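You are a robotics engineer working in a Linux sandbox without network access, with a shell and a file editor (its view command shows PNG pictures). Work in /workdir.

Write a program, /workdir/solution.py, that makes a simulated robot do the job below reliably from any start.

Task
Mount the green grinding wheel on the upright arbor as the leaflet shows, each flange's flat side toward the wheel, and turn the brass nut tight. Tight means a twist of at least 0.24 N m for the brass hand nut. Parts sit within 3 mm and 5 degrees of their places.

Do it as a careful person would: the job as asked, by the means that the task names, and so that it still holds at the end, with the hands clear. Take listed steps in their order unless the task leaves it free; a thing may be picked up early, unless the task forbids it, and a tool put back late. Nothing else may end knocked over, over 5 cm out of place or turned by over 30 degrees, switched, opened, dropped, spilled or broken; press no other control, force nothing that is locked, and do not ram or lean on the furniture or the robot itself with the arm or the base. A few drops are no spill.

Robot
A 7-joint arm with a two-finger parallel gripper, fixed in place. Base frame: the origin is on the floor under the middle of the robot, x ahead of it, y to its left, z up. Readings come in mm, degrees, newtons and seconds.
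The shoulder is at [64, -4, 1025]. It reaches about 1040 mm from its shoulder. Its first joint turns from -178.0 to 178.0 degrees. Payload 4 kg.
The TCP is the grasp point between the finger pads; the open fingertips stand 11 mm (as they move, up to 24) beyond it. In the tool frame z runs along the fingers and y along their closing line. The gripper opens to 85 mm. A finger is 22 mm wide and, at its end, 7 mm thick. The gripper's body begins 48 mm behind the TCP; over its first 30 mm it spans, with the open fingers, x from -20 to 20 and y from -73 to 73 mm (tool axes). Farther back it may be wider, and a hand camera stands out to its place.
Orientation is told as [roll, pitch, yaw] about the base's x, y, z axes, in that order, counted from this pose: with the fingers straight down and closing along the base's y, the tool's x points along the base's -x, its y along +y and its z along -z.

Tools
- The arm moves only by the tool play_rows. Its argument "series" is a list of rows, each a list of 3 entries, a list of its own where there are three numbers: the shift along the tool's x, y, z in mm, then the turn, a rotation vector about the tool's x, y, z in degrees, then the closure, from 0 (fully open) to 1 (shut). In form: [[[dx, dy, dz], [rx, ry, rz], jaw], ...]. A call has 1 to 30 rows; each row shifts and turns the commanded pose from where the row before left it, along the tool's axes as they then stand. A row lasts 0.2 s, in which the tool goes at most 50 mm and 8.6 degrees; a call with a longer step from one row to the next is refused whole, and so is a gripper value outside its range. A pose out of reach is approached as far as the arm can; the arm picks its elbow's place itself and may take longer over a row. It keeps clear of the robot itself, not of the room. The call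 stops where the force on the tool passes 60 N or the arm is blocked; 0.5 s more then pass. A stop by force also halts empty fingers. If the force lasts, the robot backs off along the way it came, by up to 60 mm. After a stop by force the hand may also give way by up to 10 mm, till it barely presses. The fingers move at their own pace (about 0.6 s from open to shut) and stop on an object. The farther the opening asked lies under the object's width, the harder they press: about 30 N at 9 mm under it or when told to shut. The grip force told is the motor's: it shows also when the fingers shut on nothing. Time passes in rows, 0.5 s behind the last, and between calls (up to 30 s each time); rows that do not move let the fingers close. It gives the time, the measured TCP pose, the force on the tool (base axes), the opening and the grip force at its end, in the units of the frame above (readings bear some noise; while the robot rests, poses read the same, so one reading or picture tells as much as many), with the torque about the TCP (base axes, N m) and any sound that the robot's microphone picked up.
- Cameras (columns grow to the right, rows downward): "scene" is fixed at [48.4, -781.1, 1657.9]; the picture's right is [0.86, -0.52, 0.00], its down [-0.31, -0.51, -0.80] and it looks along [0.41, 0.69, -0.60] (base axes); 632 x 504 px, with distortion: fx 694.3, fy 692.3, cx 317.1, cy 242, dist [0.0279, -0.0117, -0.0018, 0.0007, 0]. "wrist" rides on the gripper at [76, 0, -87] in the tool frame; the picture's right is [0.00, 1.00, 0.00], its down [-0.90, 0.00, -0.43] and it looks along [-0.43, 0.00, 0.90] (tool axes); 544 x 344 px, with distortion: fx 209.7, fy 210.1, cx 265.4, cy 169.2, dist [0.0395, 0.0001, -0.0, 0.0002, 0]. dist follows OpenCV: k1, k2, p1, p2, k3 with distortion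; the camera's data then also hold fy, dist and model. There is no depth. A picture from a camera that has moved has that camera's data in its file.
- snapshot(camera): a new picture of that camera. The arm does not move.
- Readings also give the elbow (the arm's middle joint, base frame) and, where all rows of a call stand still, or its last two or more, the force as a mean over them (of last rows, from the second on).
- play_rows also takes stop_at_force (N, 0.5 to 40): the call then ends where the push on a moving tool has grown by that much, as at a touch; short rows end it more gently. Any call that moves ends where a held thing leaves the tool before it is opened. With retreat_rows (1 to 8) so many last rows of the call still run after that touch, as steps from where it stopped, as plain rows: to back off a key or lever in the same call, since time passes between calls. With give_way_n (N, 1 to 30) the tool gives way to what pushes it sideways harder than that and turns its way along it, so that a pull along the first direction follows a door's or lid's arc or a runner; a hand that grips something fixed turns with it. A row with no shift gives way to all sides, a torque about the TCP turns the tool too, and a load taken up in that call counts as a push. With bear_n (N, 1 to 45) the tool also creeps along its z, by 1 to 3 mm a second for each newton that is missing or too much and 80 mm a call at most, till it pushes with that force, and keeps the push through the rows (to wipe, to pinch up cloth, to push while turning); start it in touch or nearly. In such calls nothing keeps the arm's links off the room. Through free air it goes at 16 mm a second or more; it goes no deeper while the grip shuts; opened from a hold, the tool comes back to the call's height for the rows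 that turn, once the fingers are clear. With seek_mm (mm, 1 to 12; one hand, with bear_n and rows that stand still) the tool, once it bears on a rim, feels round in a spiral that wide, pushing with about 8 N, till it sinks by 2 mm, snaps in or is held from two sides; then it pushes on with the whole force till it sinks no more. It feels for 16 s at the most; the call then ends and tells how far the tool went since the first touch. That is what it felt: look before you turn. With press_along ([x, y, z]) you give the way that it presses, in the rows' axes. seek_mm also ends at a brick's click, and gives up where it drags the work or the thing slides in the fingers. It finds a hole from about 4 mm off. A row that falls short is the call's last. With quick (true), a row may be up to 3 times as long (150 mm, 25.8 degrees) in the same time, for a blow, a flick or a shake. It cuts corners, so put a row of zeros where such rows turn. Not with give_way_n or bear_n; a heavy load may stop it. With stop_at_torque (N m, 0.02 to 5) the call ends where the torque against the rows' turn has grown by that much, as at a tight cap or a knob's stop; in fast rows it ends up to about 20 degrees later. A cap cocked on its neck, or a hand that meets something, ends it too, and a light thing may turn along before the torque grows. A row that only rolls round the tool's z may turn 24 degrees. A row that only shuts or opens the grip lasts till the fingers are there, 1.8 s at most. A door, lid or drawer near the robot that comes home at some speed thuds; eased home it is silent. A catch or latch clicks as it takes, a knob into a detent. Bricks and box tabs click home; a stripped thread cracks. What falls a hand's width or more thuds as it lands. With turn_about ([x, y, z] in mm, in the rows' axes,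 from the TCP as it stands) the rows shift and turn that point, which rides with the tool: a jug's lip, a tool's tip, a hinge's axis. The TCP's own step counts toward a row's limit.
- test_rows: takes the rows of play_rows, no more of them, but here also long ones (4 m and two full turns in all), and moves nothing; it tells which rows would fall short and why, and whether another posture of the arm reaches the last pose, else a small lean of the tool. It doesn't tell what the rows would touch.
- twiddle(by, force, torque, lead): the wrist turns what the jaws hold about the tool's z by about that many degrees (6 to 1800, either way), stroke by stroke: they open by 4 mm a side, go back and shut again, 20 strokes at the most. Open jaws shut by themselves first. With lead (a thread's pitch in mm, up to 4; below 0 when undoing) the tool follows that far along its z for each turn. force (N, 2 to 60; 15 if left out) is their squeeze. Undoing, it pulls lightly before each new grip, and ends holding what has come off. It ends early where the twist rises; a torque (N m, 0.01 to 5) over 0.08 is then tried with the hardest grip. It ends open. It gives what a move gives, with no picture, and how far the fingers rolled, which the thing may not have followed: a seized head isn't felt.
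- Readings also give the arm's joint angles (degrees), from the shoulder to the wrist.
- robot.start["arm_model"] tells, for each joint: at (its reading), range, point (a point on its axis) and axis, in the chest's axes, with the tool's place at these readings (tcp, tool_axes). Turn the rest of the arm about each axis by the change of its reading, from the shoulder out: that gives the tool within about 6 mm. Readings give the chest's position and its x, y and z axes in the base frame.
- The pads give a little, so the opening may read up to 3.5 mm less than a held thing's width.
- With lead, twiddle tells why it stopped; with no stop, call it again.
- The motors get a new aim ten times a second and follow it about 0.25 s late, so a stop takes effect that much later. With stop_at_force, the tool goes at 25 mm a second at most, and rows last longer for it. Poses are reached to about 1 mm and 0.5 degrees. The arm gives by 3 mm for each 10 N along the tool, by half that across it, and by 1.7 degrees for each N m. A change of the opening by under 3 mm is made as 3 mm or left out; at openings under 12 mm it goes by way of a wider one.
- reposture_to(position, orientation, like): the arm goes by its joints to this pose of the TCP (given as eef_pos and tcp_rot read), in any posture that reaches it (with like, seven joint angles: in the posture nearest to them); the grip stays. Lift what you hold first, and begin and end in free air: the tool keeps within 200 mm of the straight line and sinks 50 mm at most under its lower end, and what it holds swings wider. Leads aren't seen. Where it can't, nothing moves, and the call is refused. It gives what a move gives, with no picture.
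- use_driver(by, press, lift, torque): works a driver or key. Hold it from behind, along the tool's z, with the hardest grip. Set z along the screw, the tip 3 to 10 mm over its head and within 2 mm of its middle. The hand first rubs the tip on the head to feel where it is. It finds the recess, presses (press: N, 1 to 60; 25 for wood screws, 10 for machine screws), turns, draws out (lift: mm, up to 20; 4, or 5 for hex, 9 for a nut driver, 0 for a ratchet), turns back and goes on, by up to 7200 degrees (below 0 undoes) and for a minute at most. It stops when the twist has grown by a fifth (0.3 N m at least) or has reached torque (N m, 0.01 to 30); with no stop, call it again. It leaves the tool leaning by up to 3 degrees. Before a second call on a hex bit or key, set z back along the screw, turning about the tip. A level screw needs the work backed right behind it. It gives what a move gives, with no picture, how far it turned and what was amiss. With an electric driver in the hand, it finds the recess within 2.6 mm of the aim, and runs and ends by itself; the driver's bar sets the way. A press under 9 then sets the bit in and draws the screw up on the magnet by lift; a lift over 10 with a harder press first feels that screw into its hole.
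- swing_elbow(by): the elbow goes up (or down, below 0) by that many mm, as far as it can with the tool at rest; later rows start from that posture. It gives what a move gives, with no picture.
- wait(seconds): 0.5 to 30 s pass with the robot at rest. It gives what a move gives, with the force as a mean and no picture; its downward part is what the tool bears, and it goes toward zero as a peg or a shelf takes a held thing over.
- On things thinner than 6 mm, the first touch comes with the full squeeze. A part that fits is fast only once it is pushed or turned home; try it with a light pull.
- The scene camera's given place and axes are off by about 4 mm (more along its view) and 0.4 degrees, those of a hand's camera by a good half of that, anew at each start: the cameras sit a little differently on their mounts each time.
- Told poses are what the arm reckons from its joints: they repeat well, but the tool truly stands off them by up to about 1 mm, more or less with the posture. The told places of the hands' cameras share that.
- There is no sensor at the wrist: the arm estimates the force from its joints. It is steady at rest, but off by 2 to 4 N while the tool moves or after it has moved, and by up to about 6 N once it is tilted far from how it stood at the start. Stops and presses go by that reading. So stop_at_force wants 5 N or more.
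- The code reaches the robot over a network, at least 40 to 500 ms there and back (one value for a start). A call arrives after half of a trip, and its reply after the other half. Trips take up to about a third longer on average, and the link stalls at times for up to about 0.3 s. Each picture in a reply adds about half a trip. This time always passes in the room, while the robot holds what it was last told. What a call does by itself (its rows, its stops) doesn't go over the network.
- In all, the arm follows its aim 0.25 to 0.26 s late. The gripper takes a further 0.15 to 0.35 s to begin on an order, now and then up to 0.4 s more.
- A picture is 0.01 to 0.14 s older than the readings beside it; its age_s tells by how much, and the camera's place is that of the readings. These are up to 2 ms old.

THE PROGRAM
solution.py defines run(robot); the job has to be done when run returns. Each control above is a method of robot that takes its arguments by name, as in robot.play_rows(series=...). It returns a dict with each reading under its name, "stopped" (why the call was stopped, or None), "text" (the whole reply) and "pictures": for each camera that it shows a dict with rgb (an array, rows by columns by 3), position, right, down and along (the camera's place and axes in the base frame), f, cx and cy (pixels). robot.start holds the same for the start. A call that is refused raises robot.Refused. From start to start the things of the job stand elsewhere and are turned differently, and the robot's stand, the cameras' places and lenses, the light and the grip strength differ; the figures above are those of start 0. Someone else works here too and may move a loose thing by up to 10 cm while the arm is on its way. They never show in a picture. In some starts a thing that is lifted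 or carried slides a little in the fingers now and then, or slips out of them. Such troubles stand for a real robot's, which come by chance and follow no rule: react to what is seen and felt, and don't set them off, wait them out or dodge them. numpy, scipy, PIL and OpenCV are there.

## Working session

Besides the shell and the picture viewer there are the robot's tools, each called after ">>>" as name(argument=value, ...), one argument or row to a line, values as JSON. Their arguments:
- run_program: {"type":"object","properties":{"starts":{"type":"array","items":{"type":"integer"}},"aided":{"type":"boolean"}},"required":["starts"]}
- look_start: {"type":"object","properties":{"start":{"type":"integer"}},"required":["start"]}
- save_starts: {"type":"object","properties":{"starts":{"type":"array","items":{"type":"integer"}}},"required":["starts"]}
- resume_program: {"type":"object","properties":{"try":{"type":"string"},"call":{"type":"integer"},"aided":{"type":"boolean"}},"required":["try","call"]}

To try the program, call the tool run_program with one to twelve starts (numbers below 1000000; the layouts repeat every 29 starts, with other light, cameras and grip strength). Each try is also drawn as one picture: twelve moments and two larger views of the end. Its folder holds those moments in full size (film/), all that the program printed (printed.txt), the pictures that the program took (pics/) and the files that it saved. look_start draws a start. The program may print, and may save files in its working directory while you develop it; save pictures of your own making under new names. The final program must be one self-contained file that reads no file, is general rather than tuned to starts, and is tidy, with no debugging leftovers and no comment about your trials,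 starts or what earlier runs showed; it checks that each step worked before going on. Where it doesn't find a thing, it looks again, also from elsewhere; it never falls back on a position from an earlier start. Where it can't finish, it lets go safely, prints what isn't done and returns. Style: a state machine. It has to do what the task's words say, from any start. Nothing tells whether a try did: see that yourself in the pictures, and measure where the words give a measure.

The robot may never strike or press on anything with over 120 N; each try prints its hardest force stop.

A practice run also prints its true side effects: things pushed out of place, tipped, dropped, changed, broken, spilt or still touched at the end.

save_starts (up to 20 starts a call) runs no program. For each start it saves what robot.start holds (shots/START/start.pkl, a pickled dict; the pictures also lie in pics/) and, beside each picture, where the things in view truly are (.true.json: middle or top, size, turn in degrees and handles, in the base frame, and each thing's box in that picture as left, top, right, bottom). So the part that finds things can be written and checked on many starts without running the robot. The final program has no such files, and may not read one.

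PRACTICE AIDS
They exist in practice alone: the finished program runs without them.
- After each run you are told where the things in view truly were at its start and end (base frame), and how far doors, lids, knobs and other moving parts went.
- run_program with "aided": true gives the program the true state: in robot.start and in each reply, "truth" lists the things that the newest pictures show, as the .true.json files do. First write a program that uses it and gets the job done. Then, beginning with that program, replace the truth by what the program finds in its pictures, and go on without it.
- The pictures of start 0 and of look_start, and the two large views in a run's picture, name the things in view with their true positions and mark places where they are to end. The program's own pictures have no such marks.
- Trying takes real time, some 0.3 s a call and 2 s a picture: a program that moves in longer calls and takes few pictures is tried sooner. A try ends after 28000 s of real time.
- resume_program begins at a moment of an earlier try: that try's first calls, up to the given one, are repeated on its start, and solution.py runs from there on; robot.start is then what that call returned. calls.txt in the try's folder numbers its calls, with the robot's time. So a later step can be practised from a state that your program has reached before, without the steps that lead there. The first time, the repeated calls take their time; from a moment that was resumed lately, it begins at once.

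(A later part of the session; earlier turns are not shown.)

View /workdir/runs/019_start34/film.png

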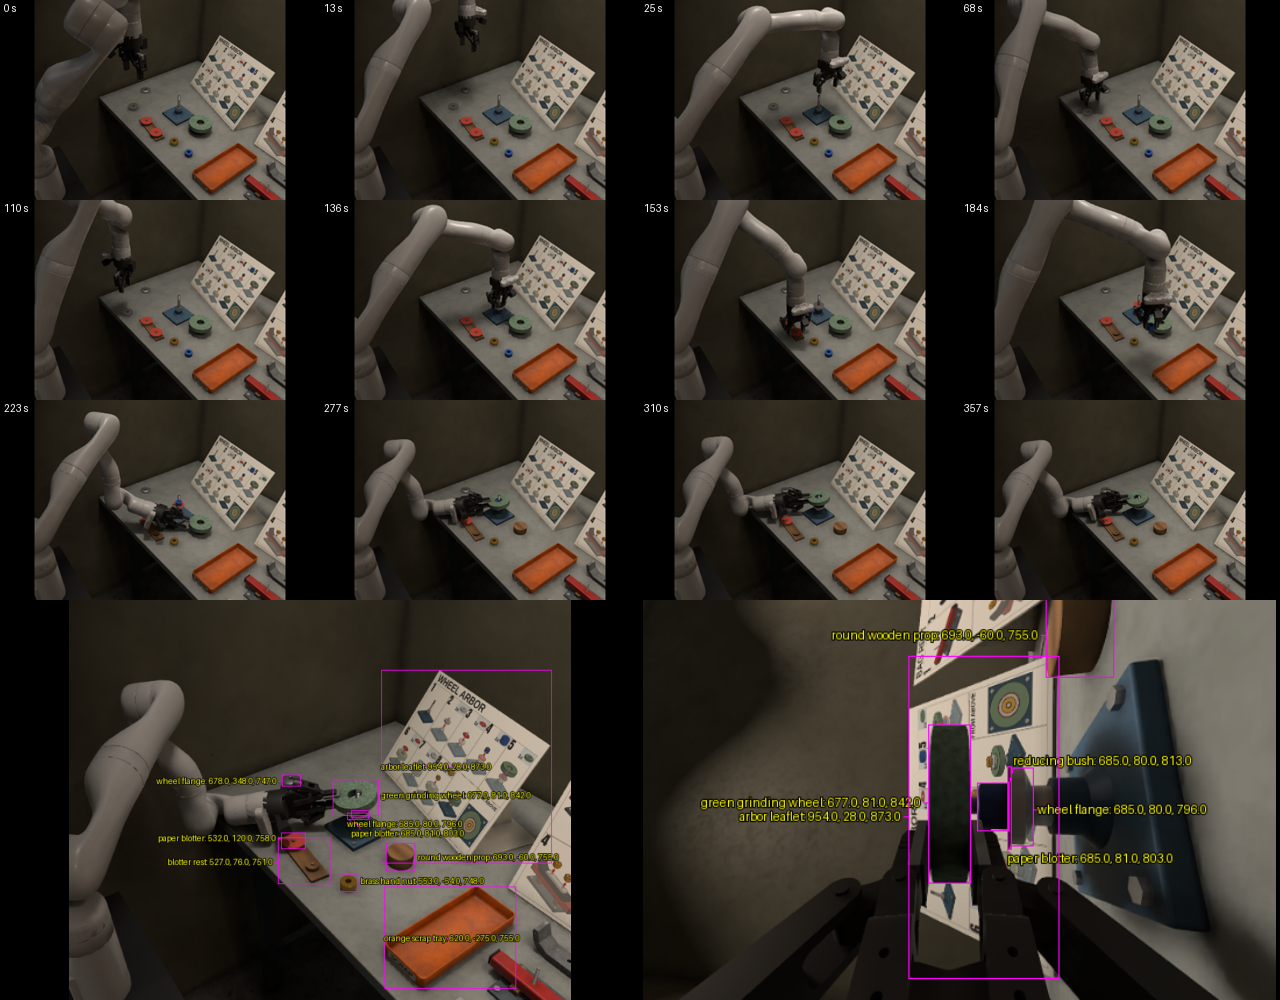

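```bash
cd /workdir; ls; wc -l src/*.py; cat build.sh; cat src/00_head.py src/05_parts.py src/10_geometry.py src/20_view.py
```

```text
__pycache__
build.sh
dev
ev.sh
pics
runs
seg.sh
shots
solution.py
src
start0
sum.sh
tr.sh
   10 src/00_head.py
   35 src/05_parts.py
  113 src/10_geometry.py
  165 src/20_view.py
  256 src/30_find.py
  155 src/40_arm.py
  107 src/50_bench.py
   65 src/55_wheel.py
  403 src/60_job.py
 1309 total
#!/bin/bash
cd /workdir
if [ "$1" = final ]; then
  python3 - <<'P'
import glob
parts=[]
for f in sorted(glob.glob('src/[0-9]*.py')):
    parts.append(''.join(l for l in open(f) if not l.rstrip().endswith('#D')).strip('\n'))
open('solution.py','w').write('\n\n\n'.join(parts)+'\n')
P
else
  for f in src/[0-9]*.py; do cat $f; echo; echo; done > solution.py; cat dev/tail.py >> solution.py
fi
python3 -m py_compile solution.py && wc -l solution.py
import itertools
import math
from dataclasses import dataclass, replace
from typing import NamedTuple

import cv2
import numpy as np
from scipy import ndimage
from scipy.spatial.transform import Rotation

# ---------------------------------------------------------------- the kit, in mm


@dataclass(frozen=True, eq=False)
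class Kind:
    name: str
    radius: float
    height: float
    hole: tuple            # circles that show in pictures, as (radius, height): the hole's upper edge,
    rim: tuple             # the side's upper edge
    heel: tuple            # and the side's lower edge
    tint: tuple            # see tint_of, against the grey of the bench
    seats: tuple = (0.0,)  # heights over the bench at which it may lie

    @property
    def opening(self):
        """How far the fingers open to pass round it."""
        return 2 * self.radius + 12


LOWER_FLANGE = Kind("lower flange", 25.0, 13.0, (6.4, 12.3), (24.85, 13.0), (24.8, 4.4), (0.01, 0.01))
UPPER_FLANGE = Kind("upper flange", 25.0, 13.0, (6.4, 12.1), (24.9, 8.8), (24.8, 0.0), (0.01, 0.01))
BLOTTER = Kind("blotter", 27.0, 0.8, (6.8, 0.9), (26.95, 0.7), (27.0, 0.0), (0.9, -0.12), (18.0,))
BUSH = Kind("bush", 15.5, 18.8, (6.4, 18.5), (15.35, 18.2), (15.35, 0.8), (-0.38, 0.5))
WHEEL = Kind("wheel", 50.0, 20.0, (16.0, 20.0), (50.0, 20.0), (50.0, 0.0), (-0.17, -0.13), (30.0,))
NUT = Kind("nut", 17.3, 17.0, (6.35, 16.8), (16.85, 17.0), (17.45, 4.6), (0.25, -0.75))
FLANGES = (LOWER_FLANGE, UPPER_FLANGE)
LEAFLET_ORDER = (LOWER_FLANGE, BLOTTER, BUSH, WHEEL, BLOTTER, UPPER_FLANGE, NUT)
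KINDS = FLANGES + (BLOTTER, BUSH, WHEEL, NUT)

BASE_TINT, TRAY_TINT = (-0.24, 0.21), (0.85, -0.75)
BASE_HALF, BASE_TOP = 55.0, 10.0
SHOULDER, ARBOR_TIP, SHAFT_RADIUS = 50.0, 116.5, 5.85

THREAD_PITCH, THREAD_TRAVEL = 1.75, 10.5
# ---------------------------------------------------------------- geometry

UP = np.array([0.0, 0.0, 1.0])
FINGERS_DOWN = np.diag([-1.0, 1.0, -1.0])
CAMERA = np.array([76.0, 0.0, -87.0])
HAND_BOXES = (((-30, 30), (-42, 42), (-90, -64)),       # palm
              ((-40, 40), (-42, 42), (-150, -90)),      # gripper body
              ((60, 100), (-24, 24), (-120, -80)),      # hand camera
              ((-65, -40), (-25, 25), (-150, -95)),     # box behind the gripper
              ((40, 85), (-46, 46), (-185, -145)))      # vision module


def turn(rotvec):
    """Rotation matrix of a rotation vector in degrees."""
    return cv2.Rodrigues(np.radians(np.asarray(rotvec, float)))[0]


def turn_between(a, b):
    """Rotation vector in degrees, in the axes a, that takes the axes a to b."""
    return Rotation.from_matrix(a.T @ b).as_rotvec(degrees=True)


def axes_of(rpy):
    return Rotation.from_euler("xyz", rpy, degrees=True).as_matrix() @ FINGERS_DOWN


def rpy_of(axes):
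    return Rotation.from_matrix(axes @ FINGERS_DOWN).as_euler("xyz", degrees=True)


def upright(yaw, lean=0.0):
    """Tool axes with the fingers down, leaning about their closing line."""
    return axes_of([0, 0, yaw]) @ turn([0, lean, 0])


def sideways(heading, dip, side):
    """Tool axes for a pinch from the side: the fingers point along the heading,
    dip below the level and close vertically; side is +1 with the tool's y up."""
    return axes_of([0, 0, heading - 90 * side]) @ turn([-side * (90 - dip), 0, 0])


def level(heading):
    return np.array([math.cos(math.radians(heading)), math.sin(math.radians(heading)), 0.0])


def at(xy, z):
    return np.array([xy[0], xy[1], z], float)


def apart(a, b):
    """Distance in plan."""
    return math.hypot(a[0] - b[0], a[1] - b[1])


def wrap(angle):
    return (angle + 180.0) % 360.0 - 180.0


def knuckle_angle(width):
    return math.acos((width / 2 - 5.7) / 57.5) - math.atan2(44, 37)


def tip_reach(width):
    """How far the fingertips stand beyond the TCP at this opening."""
    a = knuckle_angle(width)
    return 37 * math.sin(a) + 44 * math.cos(a) - 33


def hand_blocks(width):
    """The hand as convex blocks, each given by its corners in the tool's axes."""
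    a, tip, pad = knuckle_angle(width), tip_reach(width), width / 2
    knuckle = (30.6 + 31.5 * math.cos(a) + 3.8 * math.sin(a),
               31.5 * math.sin(a) - 3.8 * math.cos(a) - 83.5)
    outlines = [
        (11, [(pad, tip), (pad + 7.5, tip), (pad + 15, tip - 38), (pad, tip - 38)]),
        (14, [(pad, tip - 38), (pad + 15, tip - 36), (pad + 31, tip - 47), (pad + 31, tip - 56),
              (pad, tip - 52)]),
        (14, [(pad + 31, tip - 47), (knuckle[0] + 6, knuckle[1] + 2),
              (knuckle[0] + 4, knuckle[1] - 6), (30, -92), (pad + 18, tip - 52)]),
        (20, [(pad + 2, tip - 42), (pad + 11, tip - 39), (pad + 14, tip - 47), (20, -82), (8, -76)]),
    ]
    blocks = [np.array([(x, s * y, z) for y, z in outline for x in (-half, half)])
              for half, outline in outlines for s in (-1, 1)]
    return blocks + [np.array(list(itertools.product(*box)), float) for box in HAND_BOXES]


def hand_points(width):
    """Points all over the hand and the wrist, in the tool's axes."""
    share = np.linspace(0, 1, 10)[:, None, None]
    points = [ring(UP * z, 47 if z > -265 else 62, count=20)[0] for z in range(-360, -150, 15)]
    for block in hand_blocks(width):
        a, b = np.triu_indices(len(block), 1)
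        points.append((block[a] * share + block[b] * (1 - share)).reshape(-1, 3))
    for (x0, x1), (y0, y1), (_, z) in HAND_BOXES:
        points.append(np.mgrid[x0:x1:8, y0:y1:8, z:z + 1].reshape(3, -1).T)
    return np.unique(np.round(np.vstack(points), 1), axis=0)


class Solid(NamedTuple):
    """An upright cylinder; with half sizes, a block whose corners are rounded by the radius."""
    middle: np.ndarray
    radius: float
    foot: float
    top: float
    half: tuple = (0.0, 0.0)
    heading: float = 0.0

    def gap(self, points):
        """Least distance of the points; below zero where one lies inside."""
        local = (points - self.middle) @ np.stack([level(self.heading), level(self.heading + 90)], 1)
        side = np.linalg.norm(np.maximum(np.abs(local) - self.half, 0), axis=1) - self.radius
        over = np.maximum(points[:, 2] - self.top, self.foot - points[:, 2])
        return np.where((side > 0) & (over > 0), np.hypot(side, over), np.maximum(side, over)).min()
# ---------------------------------------------------------------- pictures


def tint_of(rgb):
    """Log ratios red/green and blue/green, which shadows hardly change."""
    log = np.log(rgb + 4.0)
    return np.stack([log[..., 0] - log[..., 1], log[..., 2] - log[..., 1]], -1)


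class View:
    """A picture with its camera; it maps points of the base frame to pixels."""

    def __init__(self, picture, mount=None, hand=None):
        self.rgb = cv2.GaussianBlur(picture["rgb"].astype(np.float32), (0, 0), 0.6)
        self.told_place = np.array(picture["position"], float)
        self.told_axes = np.array([picture[k] for k in ("right", "down", "along")], float).T
        self.focal = np.array([picture["f"], picture.get("fy", picture["f"])])
        self.middle = np.array([picture["cx"], picture["cy"]])
        self.dist = picture.get("dist", np.zeros(5))
        self.remount(np.zeros(6) if mount is None else mount)
        self.clear = np.zeros(self.rgb.shape[:2], np.uint8)
        self.clear[3:-3, 3:-3] = 1
        if hand is not None:
            self.blank_hand(*hand)

    def remount(self, mount):
        """Apply the camera's mounting error: a shift and a turn in its own axes."""
        self.place = self.told_place + self.told_axes @ mount[:3]
        self.axes = self.told_axes @ turn(mount[3:])

    def blank_hand(self, place, axes, width):
        palm = np.array(list(itertools.product((-30, 30), (-30, 30), (-64,))), float)
        for block in hand_blocks(width)[:8] + [palm]:
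            corners = np.round(self.pixels(block @ axes.T + place)).astype(np.int32)
            cv2.fillConvexPoly(self.clear, cv2.convexHull(corners), 0)
        self.clear = cv2.erode(self.clear, np.ones((3, 3), np.uint8))

    def pixels(self, points):
        local = (points - self.place) @ self.axes
        depth = np.maximum(local[..., 2], 1e-3)
        x, y = local[..., 0] / depth, local[..., 1] / depth
        k1, k2, p1, p2, k3 = self.dist
        r2 = np.minimum(x * x + y * y, 3.0)
        bulge = 1 + r2 * (k1 + r2 * (k2 + r2 * k3))
        u = x * bulge + 2 * p1 * x * y + p2 * (r2 + 2 * x * x)
        v = y * bulge + p1 * (r2 + 2 * y * y) + 2 * p2 * x * y
        return np.clip(np.stack([u, v], -1) * self.focal + self.middle, -9000, 9000)

    def colours(self, pixels):
        grid = pixels.reshape(len(pixels), -1, 2).astype(np.float32)
        rgb = cv2.remap(self.rgb, grid[..., 0], grid[..., 1], cv2.INTER_CUBIC)
        return np.maximum(rgb, 0).reshape(pixels.shape[:-1] + (3,))

    def plan(self, middle, half, step=1.0):
        """The level plane round middle as seen from above: points, colours and what is in sight."""
        x, y = np.mgrid[-half[0]:half[0]:step, -half[1]:half[1]:step]
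        points = middle + np.stack([x, y, 0 * x], -1)
        pixels = self.pixels(points)
        return points, self.colours(pixels), self.shows(pixels)

    def shows(self, pixels):
        rows, columns = self.clear.shape
        index = np.clip(np.round(pixels).astype(int), 0, [columns - 1, rows - 1])
        return self.clear[index[..., 1], index[..., 0]] > 0

    def edges(self, points, tangents, reach):
        """The colour edge next to each point of an outline: its pixel, normal and strength."""
        here = self.pixels(points)
        along = self.pixels(points + 0.1 * tangents) - here
        along /= np.linalg.norm(along, axis=1, keepdims=True) + 1e-9
        normal = along[:, ::-1] * [1, -1]
        steps = np.arange(-reach - 1, reach + 1.01, 0.25)
        line = here[:, None] + steps[None, :, None] * normal[:, None]
        profile = sum(self.colours(line + k * along[:, None]) for k in (-0.8, 0, 0.8)) / 3
        slope = np.linalg.norm(profile[:, 6:] - profile[:, :-6], axis=2)
        peak = (slope[:, 1:-1] >= slope[:, :-2]) & (slope[:, 1:-1] > slope[:, 2:])
        merit = slope[:, 1:-1] * peak / (1 + (steps[4:-4] / reach) ** 2)
        best, row = merit.argmax(1), np.arange(len(points))
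        a, b, c = (slope[row, best + k] for k in range(3))
        offset = steps[4:-4][best] + 0.125 * np.clip((c - a) / np.maximum(2 * b - a - c, 1e-6), -1, 1)
        found = here + offset[:, None] * normal
        contrast = b / (np.linalg.norm(profile.mean(1), axis=1) + 40)
        return found, normal, contrast * (merit.max(1) > 0) * self.shows(found)


def hidden(eye, points, posts):
    """Which points lie behind any of these upright cylinders."""
    behind = np.zeros(len(points), bool)
    ray = eye - points
    flat = np.maximum((ray[:, :2] ** 2).sum(1), 1e-9)
    rise = np.where(np.abs(ray[:, 2]) < 1e-6, 1e-6, ray[:, 2])
    for post in posts:
        ends = np.sort([(post.foot - points[:, 2]) / rise, (post.top - points[:, 2]) / rise], 0)
        first, last = np.maximum(ends[0], 0), np.minimum(ends[1], 1)
        to_middle = post.middle[:2] - points[:, :2]
        nearest = np.clip((to_middle * ray[:, :2]).sum(1) / flat, first, last)
        miss = np.linalg.norm(to_middle - nearest[:, None] * ray[:, :2], axis=1)
        behind |= (first < last) & (miss < post.radius)
    return behind


def frame_about(axis):
    """Two unit vectors square to a roughly upright axis."""
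    u = np.array([axis[2], 0.0, -axis[0]]) / math.hypot(axis[0], axis[2])
    v = np.array([axis[1] * u[2], axis[2] * u[0] - axis[0] * u[2], -axis[1] * u[0]])
    return u, v


def ring(middle, radius, axis=UP, count=72):
    """Points and tangents of a circle."""
    u, v = frame_about(axis)
    angle = np.arange(count)[:, None] * (2 * np.pi / count)
    cos, sin = np.cos(angle), np.sin(angle)
    return middle + radius * (cos * u + sin * v), cos * v - sin * u


def flanks(view, middle, radius, low, high, axis=UP, count=12):
    """Points and tangents of the two lines that bound a cylinder's side in a view."""
    u, v = frame_about(axis)
    a, b = (view.place - middle) @ u, (view.place - middle) @ v
    opening = math.acos(min(radius / max(math.hypot(a, b), 1e-6), 0.99))
    rise = (low + (high - low) * np.arange(count)[:, None] / (count - 1)) * axis
    lines = [middle + radius * (math.cos(angle) * u + math.sin(angle) * v) + rise
             for angle in (math.atan2(b, a) - opening, math.atan2(b, a) + opening)]
    return np.vstack(lines), np.tile(axis, (2 * count, 1))


def fit_outline(views, outline, guess, spread, reaches=(4, 2, 1.5), posts=()):
    """Adjust a model's parameters until its outline lies on the edges in the views.

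    outline(parameters, view) gives curves as (points, tangents, which of them can be seen);
    posts may hide more; spread is how far each parameter may lie from the guess.
    Returns the parameters and the share of the outline in sight that an edge bears out.
    """
    def curves(value, view):
        return [np.concatenate(column) for column in zip(*outline(value, view))]

    guess, spread = np.array(guess, float), np.array(spread, float)
    value, share = guess, 0.0
    for reach in reaches:
        matches, in_sight = [], 0
        for view in views:
            points, tangents, seen = curves(value, view)
            seen = seen & ~hidden(view.place, points, posts) & view.shows(view.pixels(points))
            found, normal, contrast = view.edges(points, tangents, reach)
            use = seen & (contrast > 0.03)
            in_sight += seen.sum()
            if use.any():
                matches.append((view, use, found[use], normal[use]))
        if sum(len(match[2]) for match in matches) < 16:
            return value, 0.0

        def misses(trial):
            return np.concatenate([((view.pixels(curves(trial, view)[0][use]) - found) * normal).sum(1)
                                   for view, use, found, normal in matches])

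        miss = misses(value)
        slopes = np.stack([misses(value + step) - miss for step in np.diag(spread * 1e-3)], 1) * 1e3
        for _ in range(4):
            weight = 1 / ((reach / 5) ** 2 + miss ** 2)
            step = np.linalg.solve(slopes.T @ (slopes * weight[:, None]) + np.eye(len(value)),
                                   slopes.T @ (weight * miss) + (value - guess) / spread)
            value, miss = value - spread * step, miss - slopes @ step
        share = np.exp(-(miss / 0.8) ** 2).sum() / in_sight
    return value, share
```

```bash
cd /workdir; cat src/30_find.py src/40_arm.py
```

```text
# ---------------------------------------------------------------- finding things


@dataclass(eq=False)
class Part:
    kind: Kind
    foot: np.ndarray       # middle of the underside
    axis: np.ndarray
    quality: float = 1.0
    sightings: int = 1

    def tilt(self):
        return math.degrees(math.acos(min(self.axis[2], 1.0)))

    def solid(self, margin=0.0):
        return Solid(self.foot, self.kind.radius + margin, self.foot[2], self.foot[2] + self.kind.height)


def has_tint(tint, wanted):
    """Whether tints, taken against the bench's grey, match the wanted one."""
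    wanted = np.array(wanted)
    size = np.linalg.norm(wanted)
    if size < 0.05:
        return np.linalg.norm(tint - wanted, axis=-1) < 0.11
    along = tint @ wanted / size
    across = np.abs(tint @ (wanted[::-1] * [1, -1])) / size
    return (along > 0.45 * size) & (along < 1.9 * size) & (across < 0.3 * along + 0.03)


def bench_grey(rgb, shown):
    """The tint of the bare bench in a plan, which is the camera's colour cast."""
    tint = tint_of(rgb)
    pale = shown & (rgb.min(-1) > 0.6 * np.percentile(rgb.min(-1)[shown], 80))
    return np.median(tint[pale], 0)


def spot_arbor(view, middle, half):
    """Where the arbor's square blue base shows best in a view, or None."""
    points, rgb, shown = view.plan(at(middle, middle[2] + BASE_TOP), half, 2.0)
    if shown.sum() < 2000:
        return None
    blue = (has_tint(tint_of(rgb) - bench_grey(rgb, shown), BASE_TINT) & shown).astype(np.float32)
    score = 2 * cv2.blur(blue, (55, 55)) - cv2.blur(blue, (71, 71))
    best = np.unravel_index(score.argmax(), score.shape)
    return at(points[best], middle[2]) if score[best] > 0.5 else None


def arbor_outline(view, foot, heading, bare=True):
    """The outline of the base and the shaft and, while nothing is mounted, of the column."""
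    def curve(points, tangents, *posts):
        return points, tangents, ~hidden(view.place, points, posts)

    def post(radius, low, high):
        return Solid(foot, radius, foot[2] + low, foot[2] + high)

    shaft = post(SHAFT_RADIUS + 2, 0, ARBOR_TIP + 2)
    span = np.linspace(-BASE_HALF + 4, BASE_HALF - 4, 30)[:, None]
    edges, tangents = [], []
    for k in range(4):
        out, along = level(heading + 90 * k), level(heading + 90 * k + 90)
        faces_camera = (view.place - foot) @ out > BASE_HALF
        edges.append(foot + BASE_HALF * out + span * along + UP * (0 if faces_camera else BASE_TOP))
        tangents.append(np.tile(along, (len(span), 1)))
    curves = [curve(np.vstack(edges), np.vstack(tangents), post(20, 0, SHOULDER), shaft),
              curve(*flanks(view, foot, SHAFT_RADIUS, 60, 92)),
              curve(*ring(foot + UP * ARBOR_TIP, 5, count=20))]
    if bare:
        curves += [curve(*ring(foot + UP * SHOULDER, 13, count=40), shaft),
                   curve(*ring(foot + UP * 38, 18, count=40), post(14.5, 40, 51), shaft)]
    return curves


def part_outline(view, kind, foot, axis=UP):
    """The edges of a part that can show: its hole, its rim and what faces the camera of its side."""
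    def circle(radius, height, count, always=False):
        middle = foot + axis * height
        points, tangents = ring(middle, radius, axis, count)
        return points, tangents, always | (((view.place - points) * (points - middle)).sum(1) > 0)

    from_above = bool((view.place - foot) @ axis > kind.height + 5)
    count = int(2.4 * kind.radius) + 20
    hole = circle(*kind.hole, 60 if kind in FLANGES else 36, True)
    curves = [(*hole[:2], hole[2] & from_above), circle(*kind.rim, count, from_above)]
    if kind.height > 2:
        curves.append(circle(*kind.heel, count))
    if not from_above:
        curves.append((*flanks(view, foot, kind.radius, 3, kind.height - 3, axis, 14), np.ones(28, bool)))
    return curves


def roundness(rgb, shown, radii, step):
    """For each radius, how well edges run round every point of a plan at that distance."""
    log = cv2.GaussianBlur(np.log(rgb + 12.0), (0, 0), 1.0)
    gx, gy = (np.gradient(log, step, axis=k) for k in (0, 1))
    power = (gx * gx + gy * gy).sum(-1) + 3 * 0.012 ** 2
    cos2 = (gx * gx - gy * gy).sum(-1) / power * shown
    sin2 = 2 * (gx * gy).sum(-1) / power * shown
    scores = []
    for radius in radii:
        n = int((radius + 4) / step)
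        x, y = np.mgrid[-n:n + 1, -n:n + 1] * step
        band = np.exp(-0.5 * ((np.hypot(x, y) - radius) / 1.2) ** 2)
        band /= band.sum()
        angle = 2 * np.arctan2(y, x)
        scores.append(cv2.filter2D(cos2, -1, band * np.cos(angle))
                      + cv2.filter2D(sin2, -1, band * np.sin(angle)))
    return scores


def spot_parts(view, kind, grey, middle, half, most=3):
    """Likely places of the underside's middle for a part lying level at middle's height."""
    top = (kind.hole[1] + kind.rim[1]) / 2
    points, rgb, shown = view.plan(middle + UP * top, np.add(half, kind.radius + 4))
    outer, inner = roundness(rgb, shown, (kind.rim[0], kind.hole[0]), 1.0)
    n = int(kind.radius)
    distance = np.hypot(*np.mgrid[-n:n + 1, -n:n + 1])
    face = ((distance > kind.hole[0] + 2) & (distance < kind.radius - 2)).astype(float)
    coloured = (has_tint(tint_of(rgb) - grey, kind.tint) & shown & (rgb.max(-1) > 18)).astype(float)
    cover = cv2.filter2D(coloured, -1, face / face.sum())
    inner = ndimage.maximum_filter(inner, 3)
    score = np.sqrt(np.maximum(outer, 0) * np.maximum(inner, 0)) * np.clip(cover * 2 - 0.5, 0, 1)
    peaks = np.argwhere((score == ndimage.maximum_filter(score, 25)) & (score > 0.22))
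    peaks = sorted(map(tuple, peaks), key=lambda peak: -score[peak])[:most]
    return [points[peak] - UP * top for peak in peaks]


def fit_part(views, kind, foot, posts=(), rise=0.5, reaches=(3, 2, 1.5)):
    """Refine the place of a part that lies level; its height may be off by about rise."""
    foot, quality = fit_outline(views, lambda foot, view: part_outline(view, kind, foot),
                                foot, (5, 5, rise), reaches, posts)
    return Part(kind, foot, UP, quality)


def sight_part(views, kind, foot, posts):
    """Fit a part in each view by itself, since views from afar disagree by some millimetres."""
    fits = sorted((fit_part([view], kind, foot, posts, 0.1) for view in views), key=lambda part: -part.quality)
    best = fits[0]
    agreeing = [part for part in fits if part.quality > 0.5 and apart(part.foot, best.foot) < 7]
    if len(agreeing) < 2:
        return replace(best, quality=best.quality * (1 if len(views) == 1 else 0.75))
    return Part(kind, np.mean([part.foot for part in agreeing], 0), UP,
                (best.quality + agreeing[1].quality) / 2, len(agreeing))


def shading(view, foot):
    """How unevenly a flange's top is lit: a dome has a highlight, a flat side has none."""
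    pixels = view.pixels(np.vstack([ring(foot + UP * 12, r, count=24)[0] for r in (10, 14, 18, 21)]))
    light = view.colours(pixels).mean(-1)[view.shows(pixels)]
    if len(light) < 70:
        return math.inf
    return np.subtract(*np.percentile(light, [95, 5])) / (np.median(light) + 1)


def fit_flange(views, foot, posts):
    flat_up, dome_up = (sight_part(views, kind, foot, posts) for kind in FLANGES)
    uneven = min(min(shading(view, flat_up.foot) for view in views), 0.6)
    return dome_up if uneven - 0.3 + 2 * (dome_up.quality - flat_up.quality) > 0 else flat_up


def scan(views, grey, middle, half, posts, least=0.55):
    """The parts that lie round middle, the surest first."""
    fits = []
    for kind in KINDS[1:]:
        seeds = []
        for view, seat in itertools.product(views, kind.seats):
            for seed in spot_parts(view, kind, grey, middle + UP * seat, half):
                if all(np.linalg.norm(seed - other) > 6 for other in seeds):
                    seeds.append(seed)
        fits += [fit_flange(views, seed, posts) if kind in FLANGES else sight_part(views, kind, seed, posts)
                 for seed in seeds]
    parts = []
    for part in sorted(fits, key=lambda part: -part.quality):
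        if part.quality > least and all(apart(part.foot, other.foot) > 25 for other in parts):
            parts.append(part)
    return parts


def spot_tray(view, grey, middle, half):
    """The orange tray as a solid, if the view shows it."""
    points, rgb, shown = view.plan(middle + UP * 25, half, 3.0)
    orange = ndimage.binary_opening(has_tint(tint_of(rgb) - grey, TRAY_TINT) & shown, iterations=2)
    labels, count = ndimage.label(orange)
    sizes = ndimage.sum(orange, labels, range(1, count + 1))
    if count == 0 or sizes.max() < 800:
        return []
    centre, size, heading = cv2.minAreaRect(points[labels == sizes.argmax() + 1][:, :2].astype(np.float32))
    return [Solid(at(centre, middle[2]), 4, middle[2], middle[2] + 32, tuple(np.divide(size, 2)), heading)]


def calibrate(views, parallel, guess):
    """The hand camera's mounting error, the arbor's foot and its base's heading.

    The camera's turn and the arbor's place come from the parallel views, in which the hand is
    turned as for mounting; the camera's shift shows only where the hand is turned otherwise."""
    def outline(value, view):
        view.remount(value[:6])
        return arbor_outline(view, value[6:9], value[9])

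    value, share = [0] * 6 + [*guess, 0], 0.0
    for these, shift, twist, reaches in ((views, 3, 0.4, (8, 5, 3, 2)), (parallel, 0.01, 0.4, (2, 1.5)),
                                         (views, 3, 0.002, (2, 1.5)), (parallel, 0.01, 0.4, (2, 1.5))):
        value, share = fit_outline(these, outline, value, [shift] * 3 + [twist] * 3 + [10, 10, 10, 3], reaches)
        note('calib', value, share)  #D
    for view in views:
        view.remount(value[:6])
    return value[:6], value[6:9], value[9], share


def fit_arbor(views, foot, heading, posts, bare):
    """Refine the arbor's place, which the arm's errors shift a little with its posture."""
    found, share = fit_outline(views, lambda foot, view: arbor_outline(view, foot, heading, bare),
                               foot, (1.5, 1.5, 0.7), (3, 2, 1.5), posts)
    note('arbor', found - foot, share)  #D
    return found if share > 0.5 else foot


def shows_colour(view, part, grey, posts=()):
    """Whether the view has the part's colour where its top or, from the side, its rim should be."""
    kind = part.kind
    if (view.place - part.foot) @ part.axis > kind.height + 15:
        points = ring(part.foot + part.axis * kind.rim[1], 0.3 * kind.hole[0] + 0.7 * kind.radius, part.axis)[0]
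    else:
        points = ring(part.foot + part.axis * kind.height / 2, 0.6 * kind.radius, part.axis)[0]
    pixels = view.pixels(points)
    seen = view.shows(pixels) & ~hidden(view.place, points, posts)
    if seen.sum() < 10:
        return False
    tint = np.median(tint_of(view.colours(pixels[seen])), 0) - grey
    note('tint', kind.name, tint)  #D
    return np.linalg.norm(tint) < 0.3 if kind in FLANGES else bool(has_tint(tint, kind.tint))


def fit_held(view, part, axes, posts=()):
    """Where a part sits between the pads; it may have slid or tipped from where it was."""
    kind = part.kind
    sideways_grip = kind is WHEEL
    pivot = part.foot + part.axis * kind.height / 2

    def pose(value):
        axis = turn(axes[:, 0 if sideways_grip else 1] * value[3]) @ part.axis
        return pivot + axes @ value[:3] - axis * kind.height / 2, axis

    def outline(value, view):
        swollen = {name: np.add(getattr(kind, name), (value[4], 0)) for name in ("rim", "heel")}
        return part_outline(view, replace(kind, **swollen), *pose(value))

    def fit(guess, spread, reaches):
        return fit_outline([view], outline, guess, spread, reaches, posts)

    in_place = fit(np.zeros(5), [1.0, 1.0, 1.0 if sideways_grip else 0.4, 0.6, 0.12], (3, 2, 1.5))
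    guesses = [(x, 0, z, tip, 0) for x, z, tip in ((0, 0, 0), (0, 4, 0), (0, 8, 0), (0, -4, 0), (5, 0, 0),
                                                  (-5, 0, 0), (0, 2, 14), (0, 2, -14))]
    slid = max((fit(guess, [2, 1, 4, 6, 0.12], (6, 4, 2, 1.5)) for guess in guesses), key=lambda found: found[1])
    note('held', kind.name, in_place, slid)  #D
    value, share = slid if slid[1] > in_place[1] + 0.1 else in_place
    return Part(kind, *pose(value), share)
# ---------------------------------------------------------------- the arm

SHOULDER_JOINT = np.array([60.0, 0.0, 1025.0])
UPPER_ARM, FOREARM, HAND_LENGTH = 421.0, 314.0, 310.0
EASY_SPAN = 717.0          # from the shoulder to the wrist


def bearing(place):
    """Direction of a place as seen from the shoulder."""
    return math.degrees(math.atan2(place[1] - SHOULDER_JOINT[1], place[0] - SHOULDER_JOINT[0]))


def within_reach(place, axes):
    """The place or, if the arm would be stretched there, the nearest one toward the robot."""
    x, y, z = place - HAND_LENGTH * axes[:, 2] - SHOULDER_JOINT
    excess = math.hypot(x, y) - math.sqrt(EASY_SPAN ** 2 - z ** 2)
    return place - max(excess, 0.0) * level(math.degrees(math.atan2(y, x)))


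def is_within_reach(place, axes):
    return apart(place, within_reach(place, axes)) == 0


def posture(place, axes):
    """Joint angles with the elbow up for a pose, or None where that is out of easy reach."""
    wrist = place - HAND_LENGTH * axes[:, 2]
    span = np.linalg.norm(wrist - SHOULDER_JOINT)
    if not 275 < span < 725:
        return None
    lift = math.acos((span ** 2 + UPPER_ARM ** 2 - FOREARM ** 2) / (2 * span * UPPER_ARM))
    shoulder = math.degrees(math.acos((wrist - SHOULDER_JOINT)[2] / span) - lift)
    elbow = math.degrees(math.acos((span ** 2 - UPPER_ARM ** 2 - FOREARM ** 2) / (2 * UPPER_ARM * FOREARM)))
    hand = (turn(UP * bearing(wrist)) @ turn([0, shoulder + elbow, 0])).T @ axes
    sign = 1 if axes[2, 2] < -0.7 else -1
    twist = -math.degrees(math.atan2(sign * hand[1, 2], sign * hand[0, 2]))
    bend = sign * math.degrees(math.acos(np.clip(hand[2, 2], -1, 1)))
    roll = wrap(180 - math.degrees(math.atan2(sign * hand[2, 1], -sign * hand[2, 0])))
    return [bearing(wrist), shoulder, 0.0, elbow, twist, bend, roll] if abs(bend) < 112 else None


class Arm:
    """The robot's controls in terms of poses in the base frame."""

    def __init__(self, robot):
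        self.robot = robot
        self.mount = np.zeros(6)
        self.jaw = 0.0
        self.read(robot.start)

    def read(self, reply, aim=None):
        """Take over the readings of a reply; tells whether the call ran to its end.

        aim holds the commanded axes, along which the next rows count."""
        self.reply = reply
        self.place = np.array(reply["eef_pos"], float)
        self.axes = axes_of(reply["tcp_rot"])
        self.width, self.grip_force = reply["grip_width"], reply["grip_force"]
        self.force = np.array(reply["force"], float)
        kept = aim is not None and not reply["stopped"] and np.linalg.norm(turn_between(aim, self.axes)) < 1.2
        self.aim = aim if kept else self.axes
        return not reply["stopped"]

    def look(self):
        picture = self.robot.snapshot(camera="wrist")["pictures"]["wrist"]
        return View(picture, self.mount, (self.place, self.axes, self.width))

    def rows(self, poses, step=45.0, swing=8.0):
        """The rows that lead through the poses, and the axes that each row ends with."""
        rows, aims, place, axes = [], [], self.place, self.aim
        for next_place, next_axes in poses:
            shift, rotvec = next_place - place, turn_between(axes, next_axes)
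            count = max(1, math.ceil(max(np.linalg.norm(shift) / step, np.linalg.norm(rotvec) / swing)))
            for _ in range(count):
                rows.append([(axes.T @ shift / count).tolist(), (rotvec / count).tolist(), self.jaw])
                axes = axes @ turn(rotvec / count)
                aims.append(axes)
            place = next_place
        return rows, aims

    def follow(self, poses, step=45.0, swing=8.0, **options):
        """Go through the poses; tells whether nothing stopped the tool."""
        rows, aims = self.rows(poses, step, swing)
        return all(self.read(self.robot.play_rows(series=rows[k:k + 30], **options), aims[k:k + 30][-1])
                   for k in range(0, len(rows), 30))

    def shift(self, by, step=30.0, **options):
        return self.follow([(self.place + by, self.aim)], step, **options)

    def rise(self, height, step=30.0):
        goal = within_reach(at(self.place, height), self.aim)
        return height - self.place[2] < 3 or self.follow([(goal, self.aim)], step)

    def yaw(self):
        return math.degrees(math.atan2(-self.axes[0, 1], self.axes[1, 1]))

    def lean(self):
        return math.degrees(math.asin(self.axes[2, 0]))

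    def is_at(self, place, axes):
        return np.linalg.norm(self.place - place) < 6 and np.linalg.norm(turn_between(self.axes, axes)) < 2

    def point(self, local):
        return self.place + self.axes @ local

    def steer(self, local, goal):
        """Lower a point that rides with the tool to the goal. The joints stick a little, so the
        sideways error is worked off in steps that all keep on downward."""
        for share in (0.4, 0.4, 0.5, 1.0):
            error = goal - self.point(local)
            if apart(error, (0, 0)) < 0.3:
                error[:2] = 0
            elif apart(error, (0, 0)) < 1:
                error[:2] *= 0.6
            if not self.shift(error * [1, 1, share], 10.0):
                return False
        return True

    def glide(self, place, yaw, lean=0.0, step=45.0):
        """Go as near as is easy to an upright pose, turning the way that suits the wrist's range."""
        def in_range(angle, where):
            return bearing(where) + (angle - bearing(where)) % 360.0

        first, last = in_range(self.yaw(), self.place), in_range(yaw, place)
        count, poses = int(abs(last - first) // (40 if lean else 120)) + 1, []
        for share in np.arange(1, count + 1) / count:
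            axes = upright(first + (last - first) * share, self.lean() + (lean - self.lean()) * share)
            poses.append((within_reach(self.place + (place - self.place) * share, axes), axes))
        return self.follow(poses, step) and self.is_at(*poses[-1])

    def reposture(self, place, axes):
        """Go to a pose by the joints, into the posture with the elbow up."""
        try:
            return self.read(self.robot.reposture_to(
                position=place.tolist(), orientation=rpy_of(axes).tolist(), like=posture(place, axes)), axes)
        except self.robot.Refused:
            return False

    def reaches(self, poses):
        return "every row is in reach" in self.robot.test_rows(series=self.rows(poses, 1e3, 180)[0])["text"]

    def seek(self, along):
        """Feel round for the hole while pressing along a direction of the base frame."""
        self.read(self.robot.play_rows(series=self.still_rows(3), bear_n=8, seek_mm=4,
                                       press_along=(self.aim.T @ along).tolist()))

    def still_rows(self, count):
        return [[[0, 0, 0], [0, 0, 0], self.jaw]] * count

    def set_opening(self, width):
        """The opening that the fingers take with the next move."""
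        self.jaw = float(np.clip(1 - width / 85.0, 0, 1))

    def grip(self, width):
        self.set_opening(width)
        self.read(self.robot.play_rows(series=self.still_rows(2)), self.aim)
```

```bash
cd /workdir; cat src/50_bench.py src/55_wheel.py
```

```text
# ---------------------------------------------------------------- the work place

FINGER_ENDS = {LOWER_FLANGE: 2.5, UPPER_FLANGE: 2.5, BLOTTER: -6.0, BUSH: 5.0, NUT: 4.5}  # over the underside


def grasp_pose(part, yaw, lean, lift=0.0):
    """The pose for taking a part from above; leaning pads take it nearer to their low corner."""
    axes = upright(yaw, lean)
    corner_drop = (11 - abs(lean) / 5) * abs(axes[2, 0])
    height = max(FINGER_ENDS[part.kind], min(FINGER_ENDS[part.kind], 1.8) + corner_drop)
    ends = part.foot + UP * (height + lift) + axes[:, 0] * lean / 5
    return ends - axes[:, 2] * tip_reach(2 * part.kind.radius), axes


class Bench:
    """What is known of the arbor and of the things round it."""

    def __init__(self, arbor, heading, grey):
        self.arbor, self.heading, self.grey = arbor, heading, grey
        self.height = arbor[2]
        self.cruise = self.height + ARBOR_TIP + 50
        self.loose, self.stack, self.stands = [], [], {}

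    def seat(self):
        """Height at which the next part comes to rest on the arbor."""
        under = [part for part in self.stack if part.kind is not BUSH]
        return under[-1].foot[2] + under[-1].kind.height if under else self.height + SHOULDER

    def spindle(self):
        return [Solid(self.arbor, 18, self.height, self.height + SHOULDER),
                Solid(self.arbor, SHAFT_RADIUS, self.height, self.height + ARBOR_TIP)
                ] + [part.solid() for part in self.stack]

    def posts(self, but=None):
        """The round things that may hide others."""
        return self.spindle() + [part.solid() for part in self.loose if part is not but]

    def solids(self, but=None):
        base = Solid(self.arbor, 2, self.height, self.height + BASE_TOP + 3, (53, 53), self.heading)
        return self.posts(but) + [base] + [solid for stand in self.stands.values() for solid in stand]

    def backdrop_gap(self, points):
        """Distance from where the leaflet may lean behind the arbor or a wall may stand beside it."""
        x, y, z = (points - self.arbor).T
        return min((80 + 0.45 * z - x).min(), (380 - y).min())

    def unchanged(self, view, place):
        """Whether all the parts that a view shows round a place were known to lie there."""
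        seen = scan([view], self.grey, at(place, self.height), (90, 90), self.spindle(), 0.62)
        return all(any(apart(part.foot, known.foot) < 12 for known in self.loose) or apart(part.foot, self.arbor) < 60
                   for part in seen)

    def is_seated(self, view, kind):
        """Whether a part of this kind sits on top of what is mounted."""
        seat, shaft = at(self.arbor, self.seat()), [Solid(self.arbor, 8, self.height, self.height + ARBOR_TIP)]
        posts = [] if kind is NUT else shaft
        part = fit_part([view], kind, seat, posts, 2)
        note('seated', part, part.foot - seat)  #D
        return (part.quality > 0.45 and apart(part.foot, seat) < 3 and abs(part.foot[2] - seat[2]) < 3
                and shows_colour(view, part, self.grey, posts))

    def take_stock(self, views):
        """Note the loose parts, the prop and the rest that some of them lie on, and the tray."""
        area = self.arbor + [-25, 0, 0], (225, 385)
        # The leaflet behind the arbor has pictures of the parts, which views do not agree on.
        self.loose = [part for part in scan(views, self.grey, *area, self.spindle())
                      if apart(part.foot, self.arbor) > 20
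                      and (part.sightings > 1 or part.foot[0] < self.arbor[0] + 50)]
        self.stands["tray"] = [tray for view in views for tray in spot_tray(view, self.grey, area[0], (230, 520))]
        note('stock', self.loose, self.stands["tray"])  #D
        raised = [part for part in self.loose if part.foot[2] > self.height + 15]
        for wheel in (part for part in raised if part.kind is WHEEL):
            self.stands["prop"] = [Solid(wheel.foot, 30, self.height, wheel.foot[2])]
        pegs = [part.foot for part in raised if part.kind is BLOTTER]
        if len(pegs) == 2:
            along = pegs[1] - pegs[0]
            self.stands["rest"] = [Solid(peg, 20, self.height, peg[2]) for peg in pegs] + [
                Solid(pegs[0] + along / 2, 1, self.height, self.height + 6, (79, 21),
                      math.degrees(math.atan2(along[1], along[0])))]

    def is_hidden(self, part, eye):
        """The share of a part's rim that other things hide."""
        rim = ring(part.foot + part.axis * part.kind.height, part.kind.radius, part.axis, 12)[0]
        return hidden(eye, rim, self.posts(part)).mean()

    def best_grasp(self, part, shunned=()):
        """Yaw and lean of the hand that leave most room and the best view, or None if there is no way."""
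        hand = hand_points(part.kind.opening)
        solids = [solid for solid in self.solids(part) if 10 < apart(solid.middle, part.foot) < 250]

        def cost(turned, lean):
            yaw = bearing(part.foot) + turned
            if not is_within_reach(*grasp_pose(part, yaw, lean, part.kind.height + 12)):
                return math.inf
            place, axes = grasp_pose(part, yaw, lean)
            points = hand @ axes.T + place
            gaps = np.array([solid.gap(points) for solid in solids] + [14])
            return (np.sum(np.maximum(14 - gaps, 0) ** 2) + 1000 * max(0.0, 2 - gaps.min())
                    + 0.03 * max(0.0, 30 - self.backdrop_gap(points)) ** 2
                    + 100 * self.is_hidden(part, place + axes @ CAMERA + UP * 25)
                    + 0.05 * min(abs(turned - 80), abs(turned - 280)) + max(0, abs(turned - 180) - 140)
                    + 4 * abs(lean) + sum(100 for other in shunned if abs(wrap(yaw - other)) < 25))

        total, turned, lean = min((cost(turned, lean), turned, lean) for turned in range(12, 349, 8)
                                  for lean in (0, 3, 6, 10, 15, 20, 25, 30, -5, -10, -20))
        note('grasp cost', total, turned, lean)  #D
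        return (bearing(part.foot) + turned, lean) if total < 3000 else None
# ---------------------------------------------------------------- the pinch from the side

WHEEL_OPENING = 36.0
PINCH_DEPTH = 17.0
PINCH_OFFSET = WHEEL.radius - PINCH_DEPTH + tip_reach(WHEEL.height)


def pinch_poses(foot, heading, side):
    """Poses for taking the wheel off its prop: beside it, round its rim, and with the lower
    finger tipping it up until it lies along the pads."""
    def pose(dip, tip, gap):
        rim = foot + 29 * level(heading) + 79 * (math.sin(math.radians(tip)) * UP
                                                 - math.cos(math.radians(tip)) * level(heading))
        axes = sideways(heading, dip, side)
        return (rim + axes[:, 2] * (PINCH_DEPTH - tip_reach(WHEEL_OPENING))
                + side * axes[:, 1] * (WHEEL_OPENING / 2 - gap)), axes

    place, axes = pose(22, 0, 3.8)
    return [(place - 26 * level(heading), axes), (place, axes), pose(14, 8.2, 0)]


def carry_pose(foot, heading, side):
    """The pose in which the hand holds the wheel level, its underside's middle at foot."""
    return foot + UP * WHEEL.height / 2 - PINCH_OFFSET * level(heading), sideways(heading, 0, side)


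def seat_pose(bench, heading, side, back=0.0):
    return carry_pose(at(bench.arbor, bench.seat()) - back * level(heading), heading, side)


def carry_path(bench, start, first, last, side):
    """Poses from over the prop to over the arbor; the last step runs across the camera's view."""
    height = bench.height + ARBOR_TIP + 20
    start, end = at(start, height), at(bench.arbor, height)
    near = end - 35 * level(last + 90)
    return [carry_pose(start + (near - start) * share, first + (last - first) * share, side)
            for share in np.linspace(0, 1, 7)] + [carry_pose(end, last, side)]


def plan_pinch(bench, wheel, shunned=()):
    """Choices of (heading for taking, heading for mounting, side), the roomiest first."""
    hand = hand_points(WHEEL_OPENING)
    solids = bench.solids(wheel)
    round_wheel = [solid for solid in solids if apart(solid.middle, wheel.foot) > 10]

    def cost(poses, solids):
        if any(posture(*pose) is None for pose in poses):
            return math.inf
        points = np.vstack([hand @ axes.T + place for place, axes in poses])
        return (sum(max(0.0, 9 - solid.gap(points)) ** 2 for solid in solids)
                + 0.1 * max(0.0, 25 - bench.backdrop_gap(points)) ** 2)

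    choices = []
    headings = range(-100, 101, 5)
    for side in (1, -1):
        taking = {h: cost(pinch_poses(wheel.foot, h, side), round_wheel)
                  + sum(100 for other in shunned if abs(h - other) < 20) for h in headings}
        mounting = {h: cost([seat_pose(bench, h, side, back) for back in (0, 28)], solids)
                    for h in headings}
        choices += [(taking[a] + mounting[b] + 0.02 * (abs(a - b) + abs(b)), a, b, side)
                    for a in headings for b in headings if taking[a] + mounting[b] < math.inf]
    for total, a, b, side in sorted(choices):
        if all(posture(*pose) for pose in carry_path(bench, wheel.foot, a, b, side)):
            note('plan', total, a, b, side)  #D
            yield a, b, side
```

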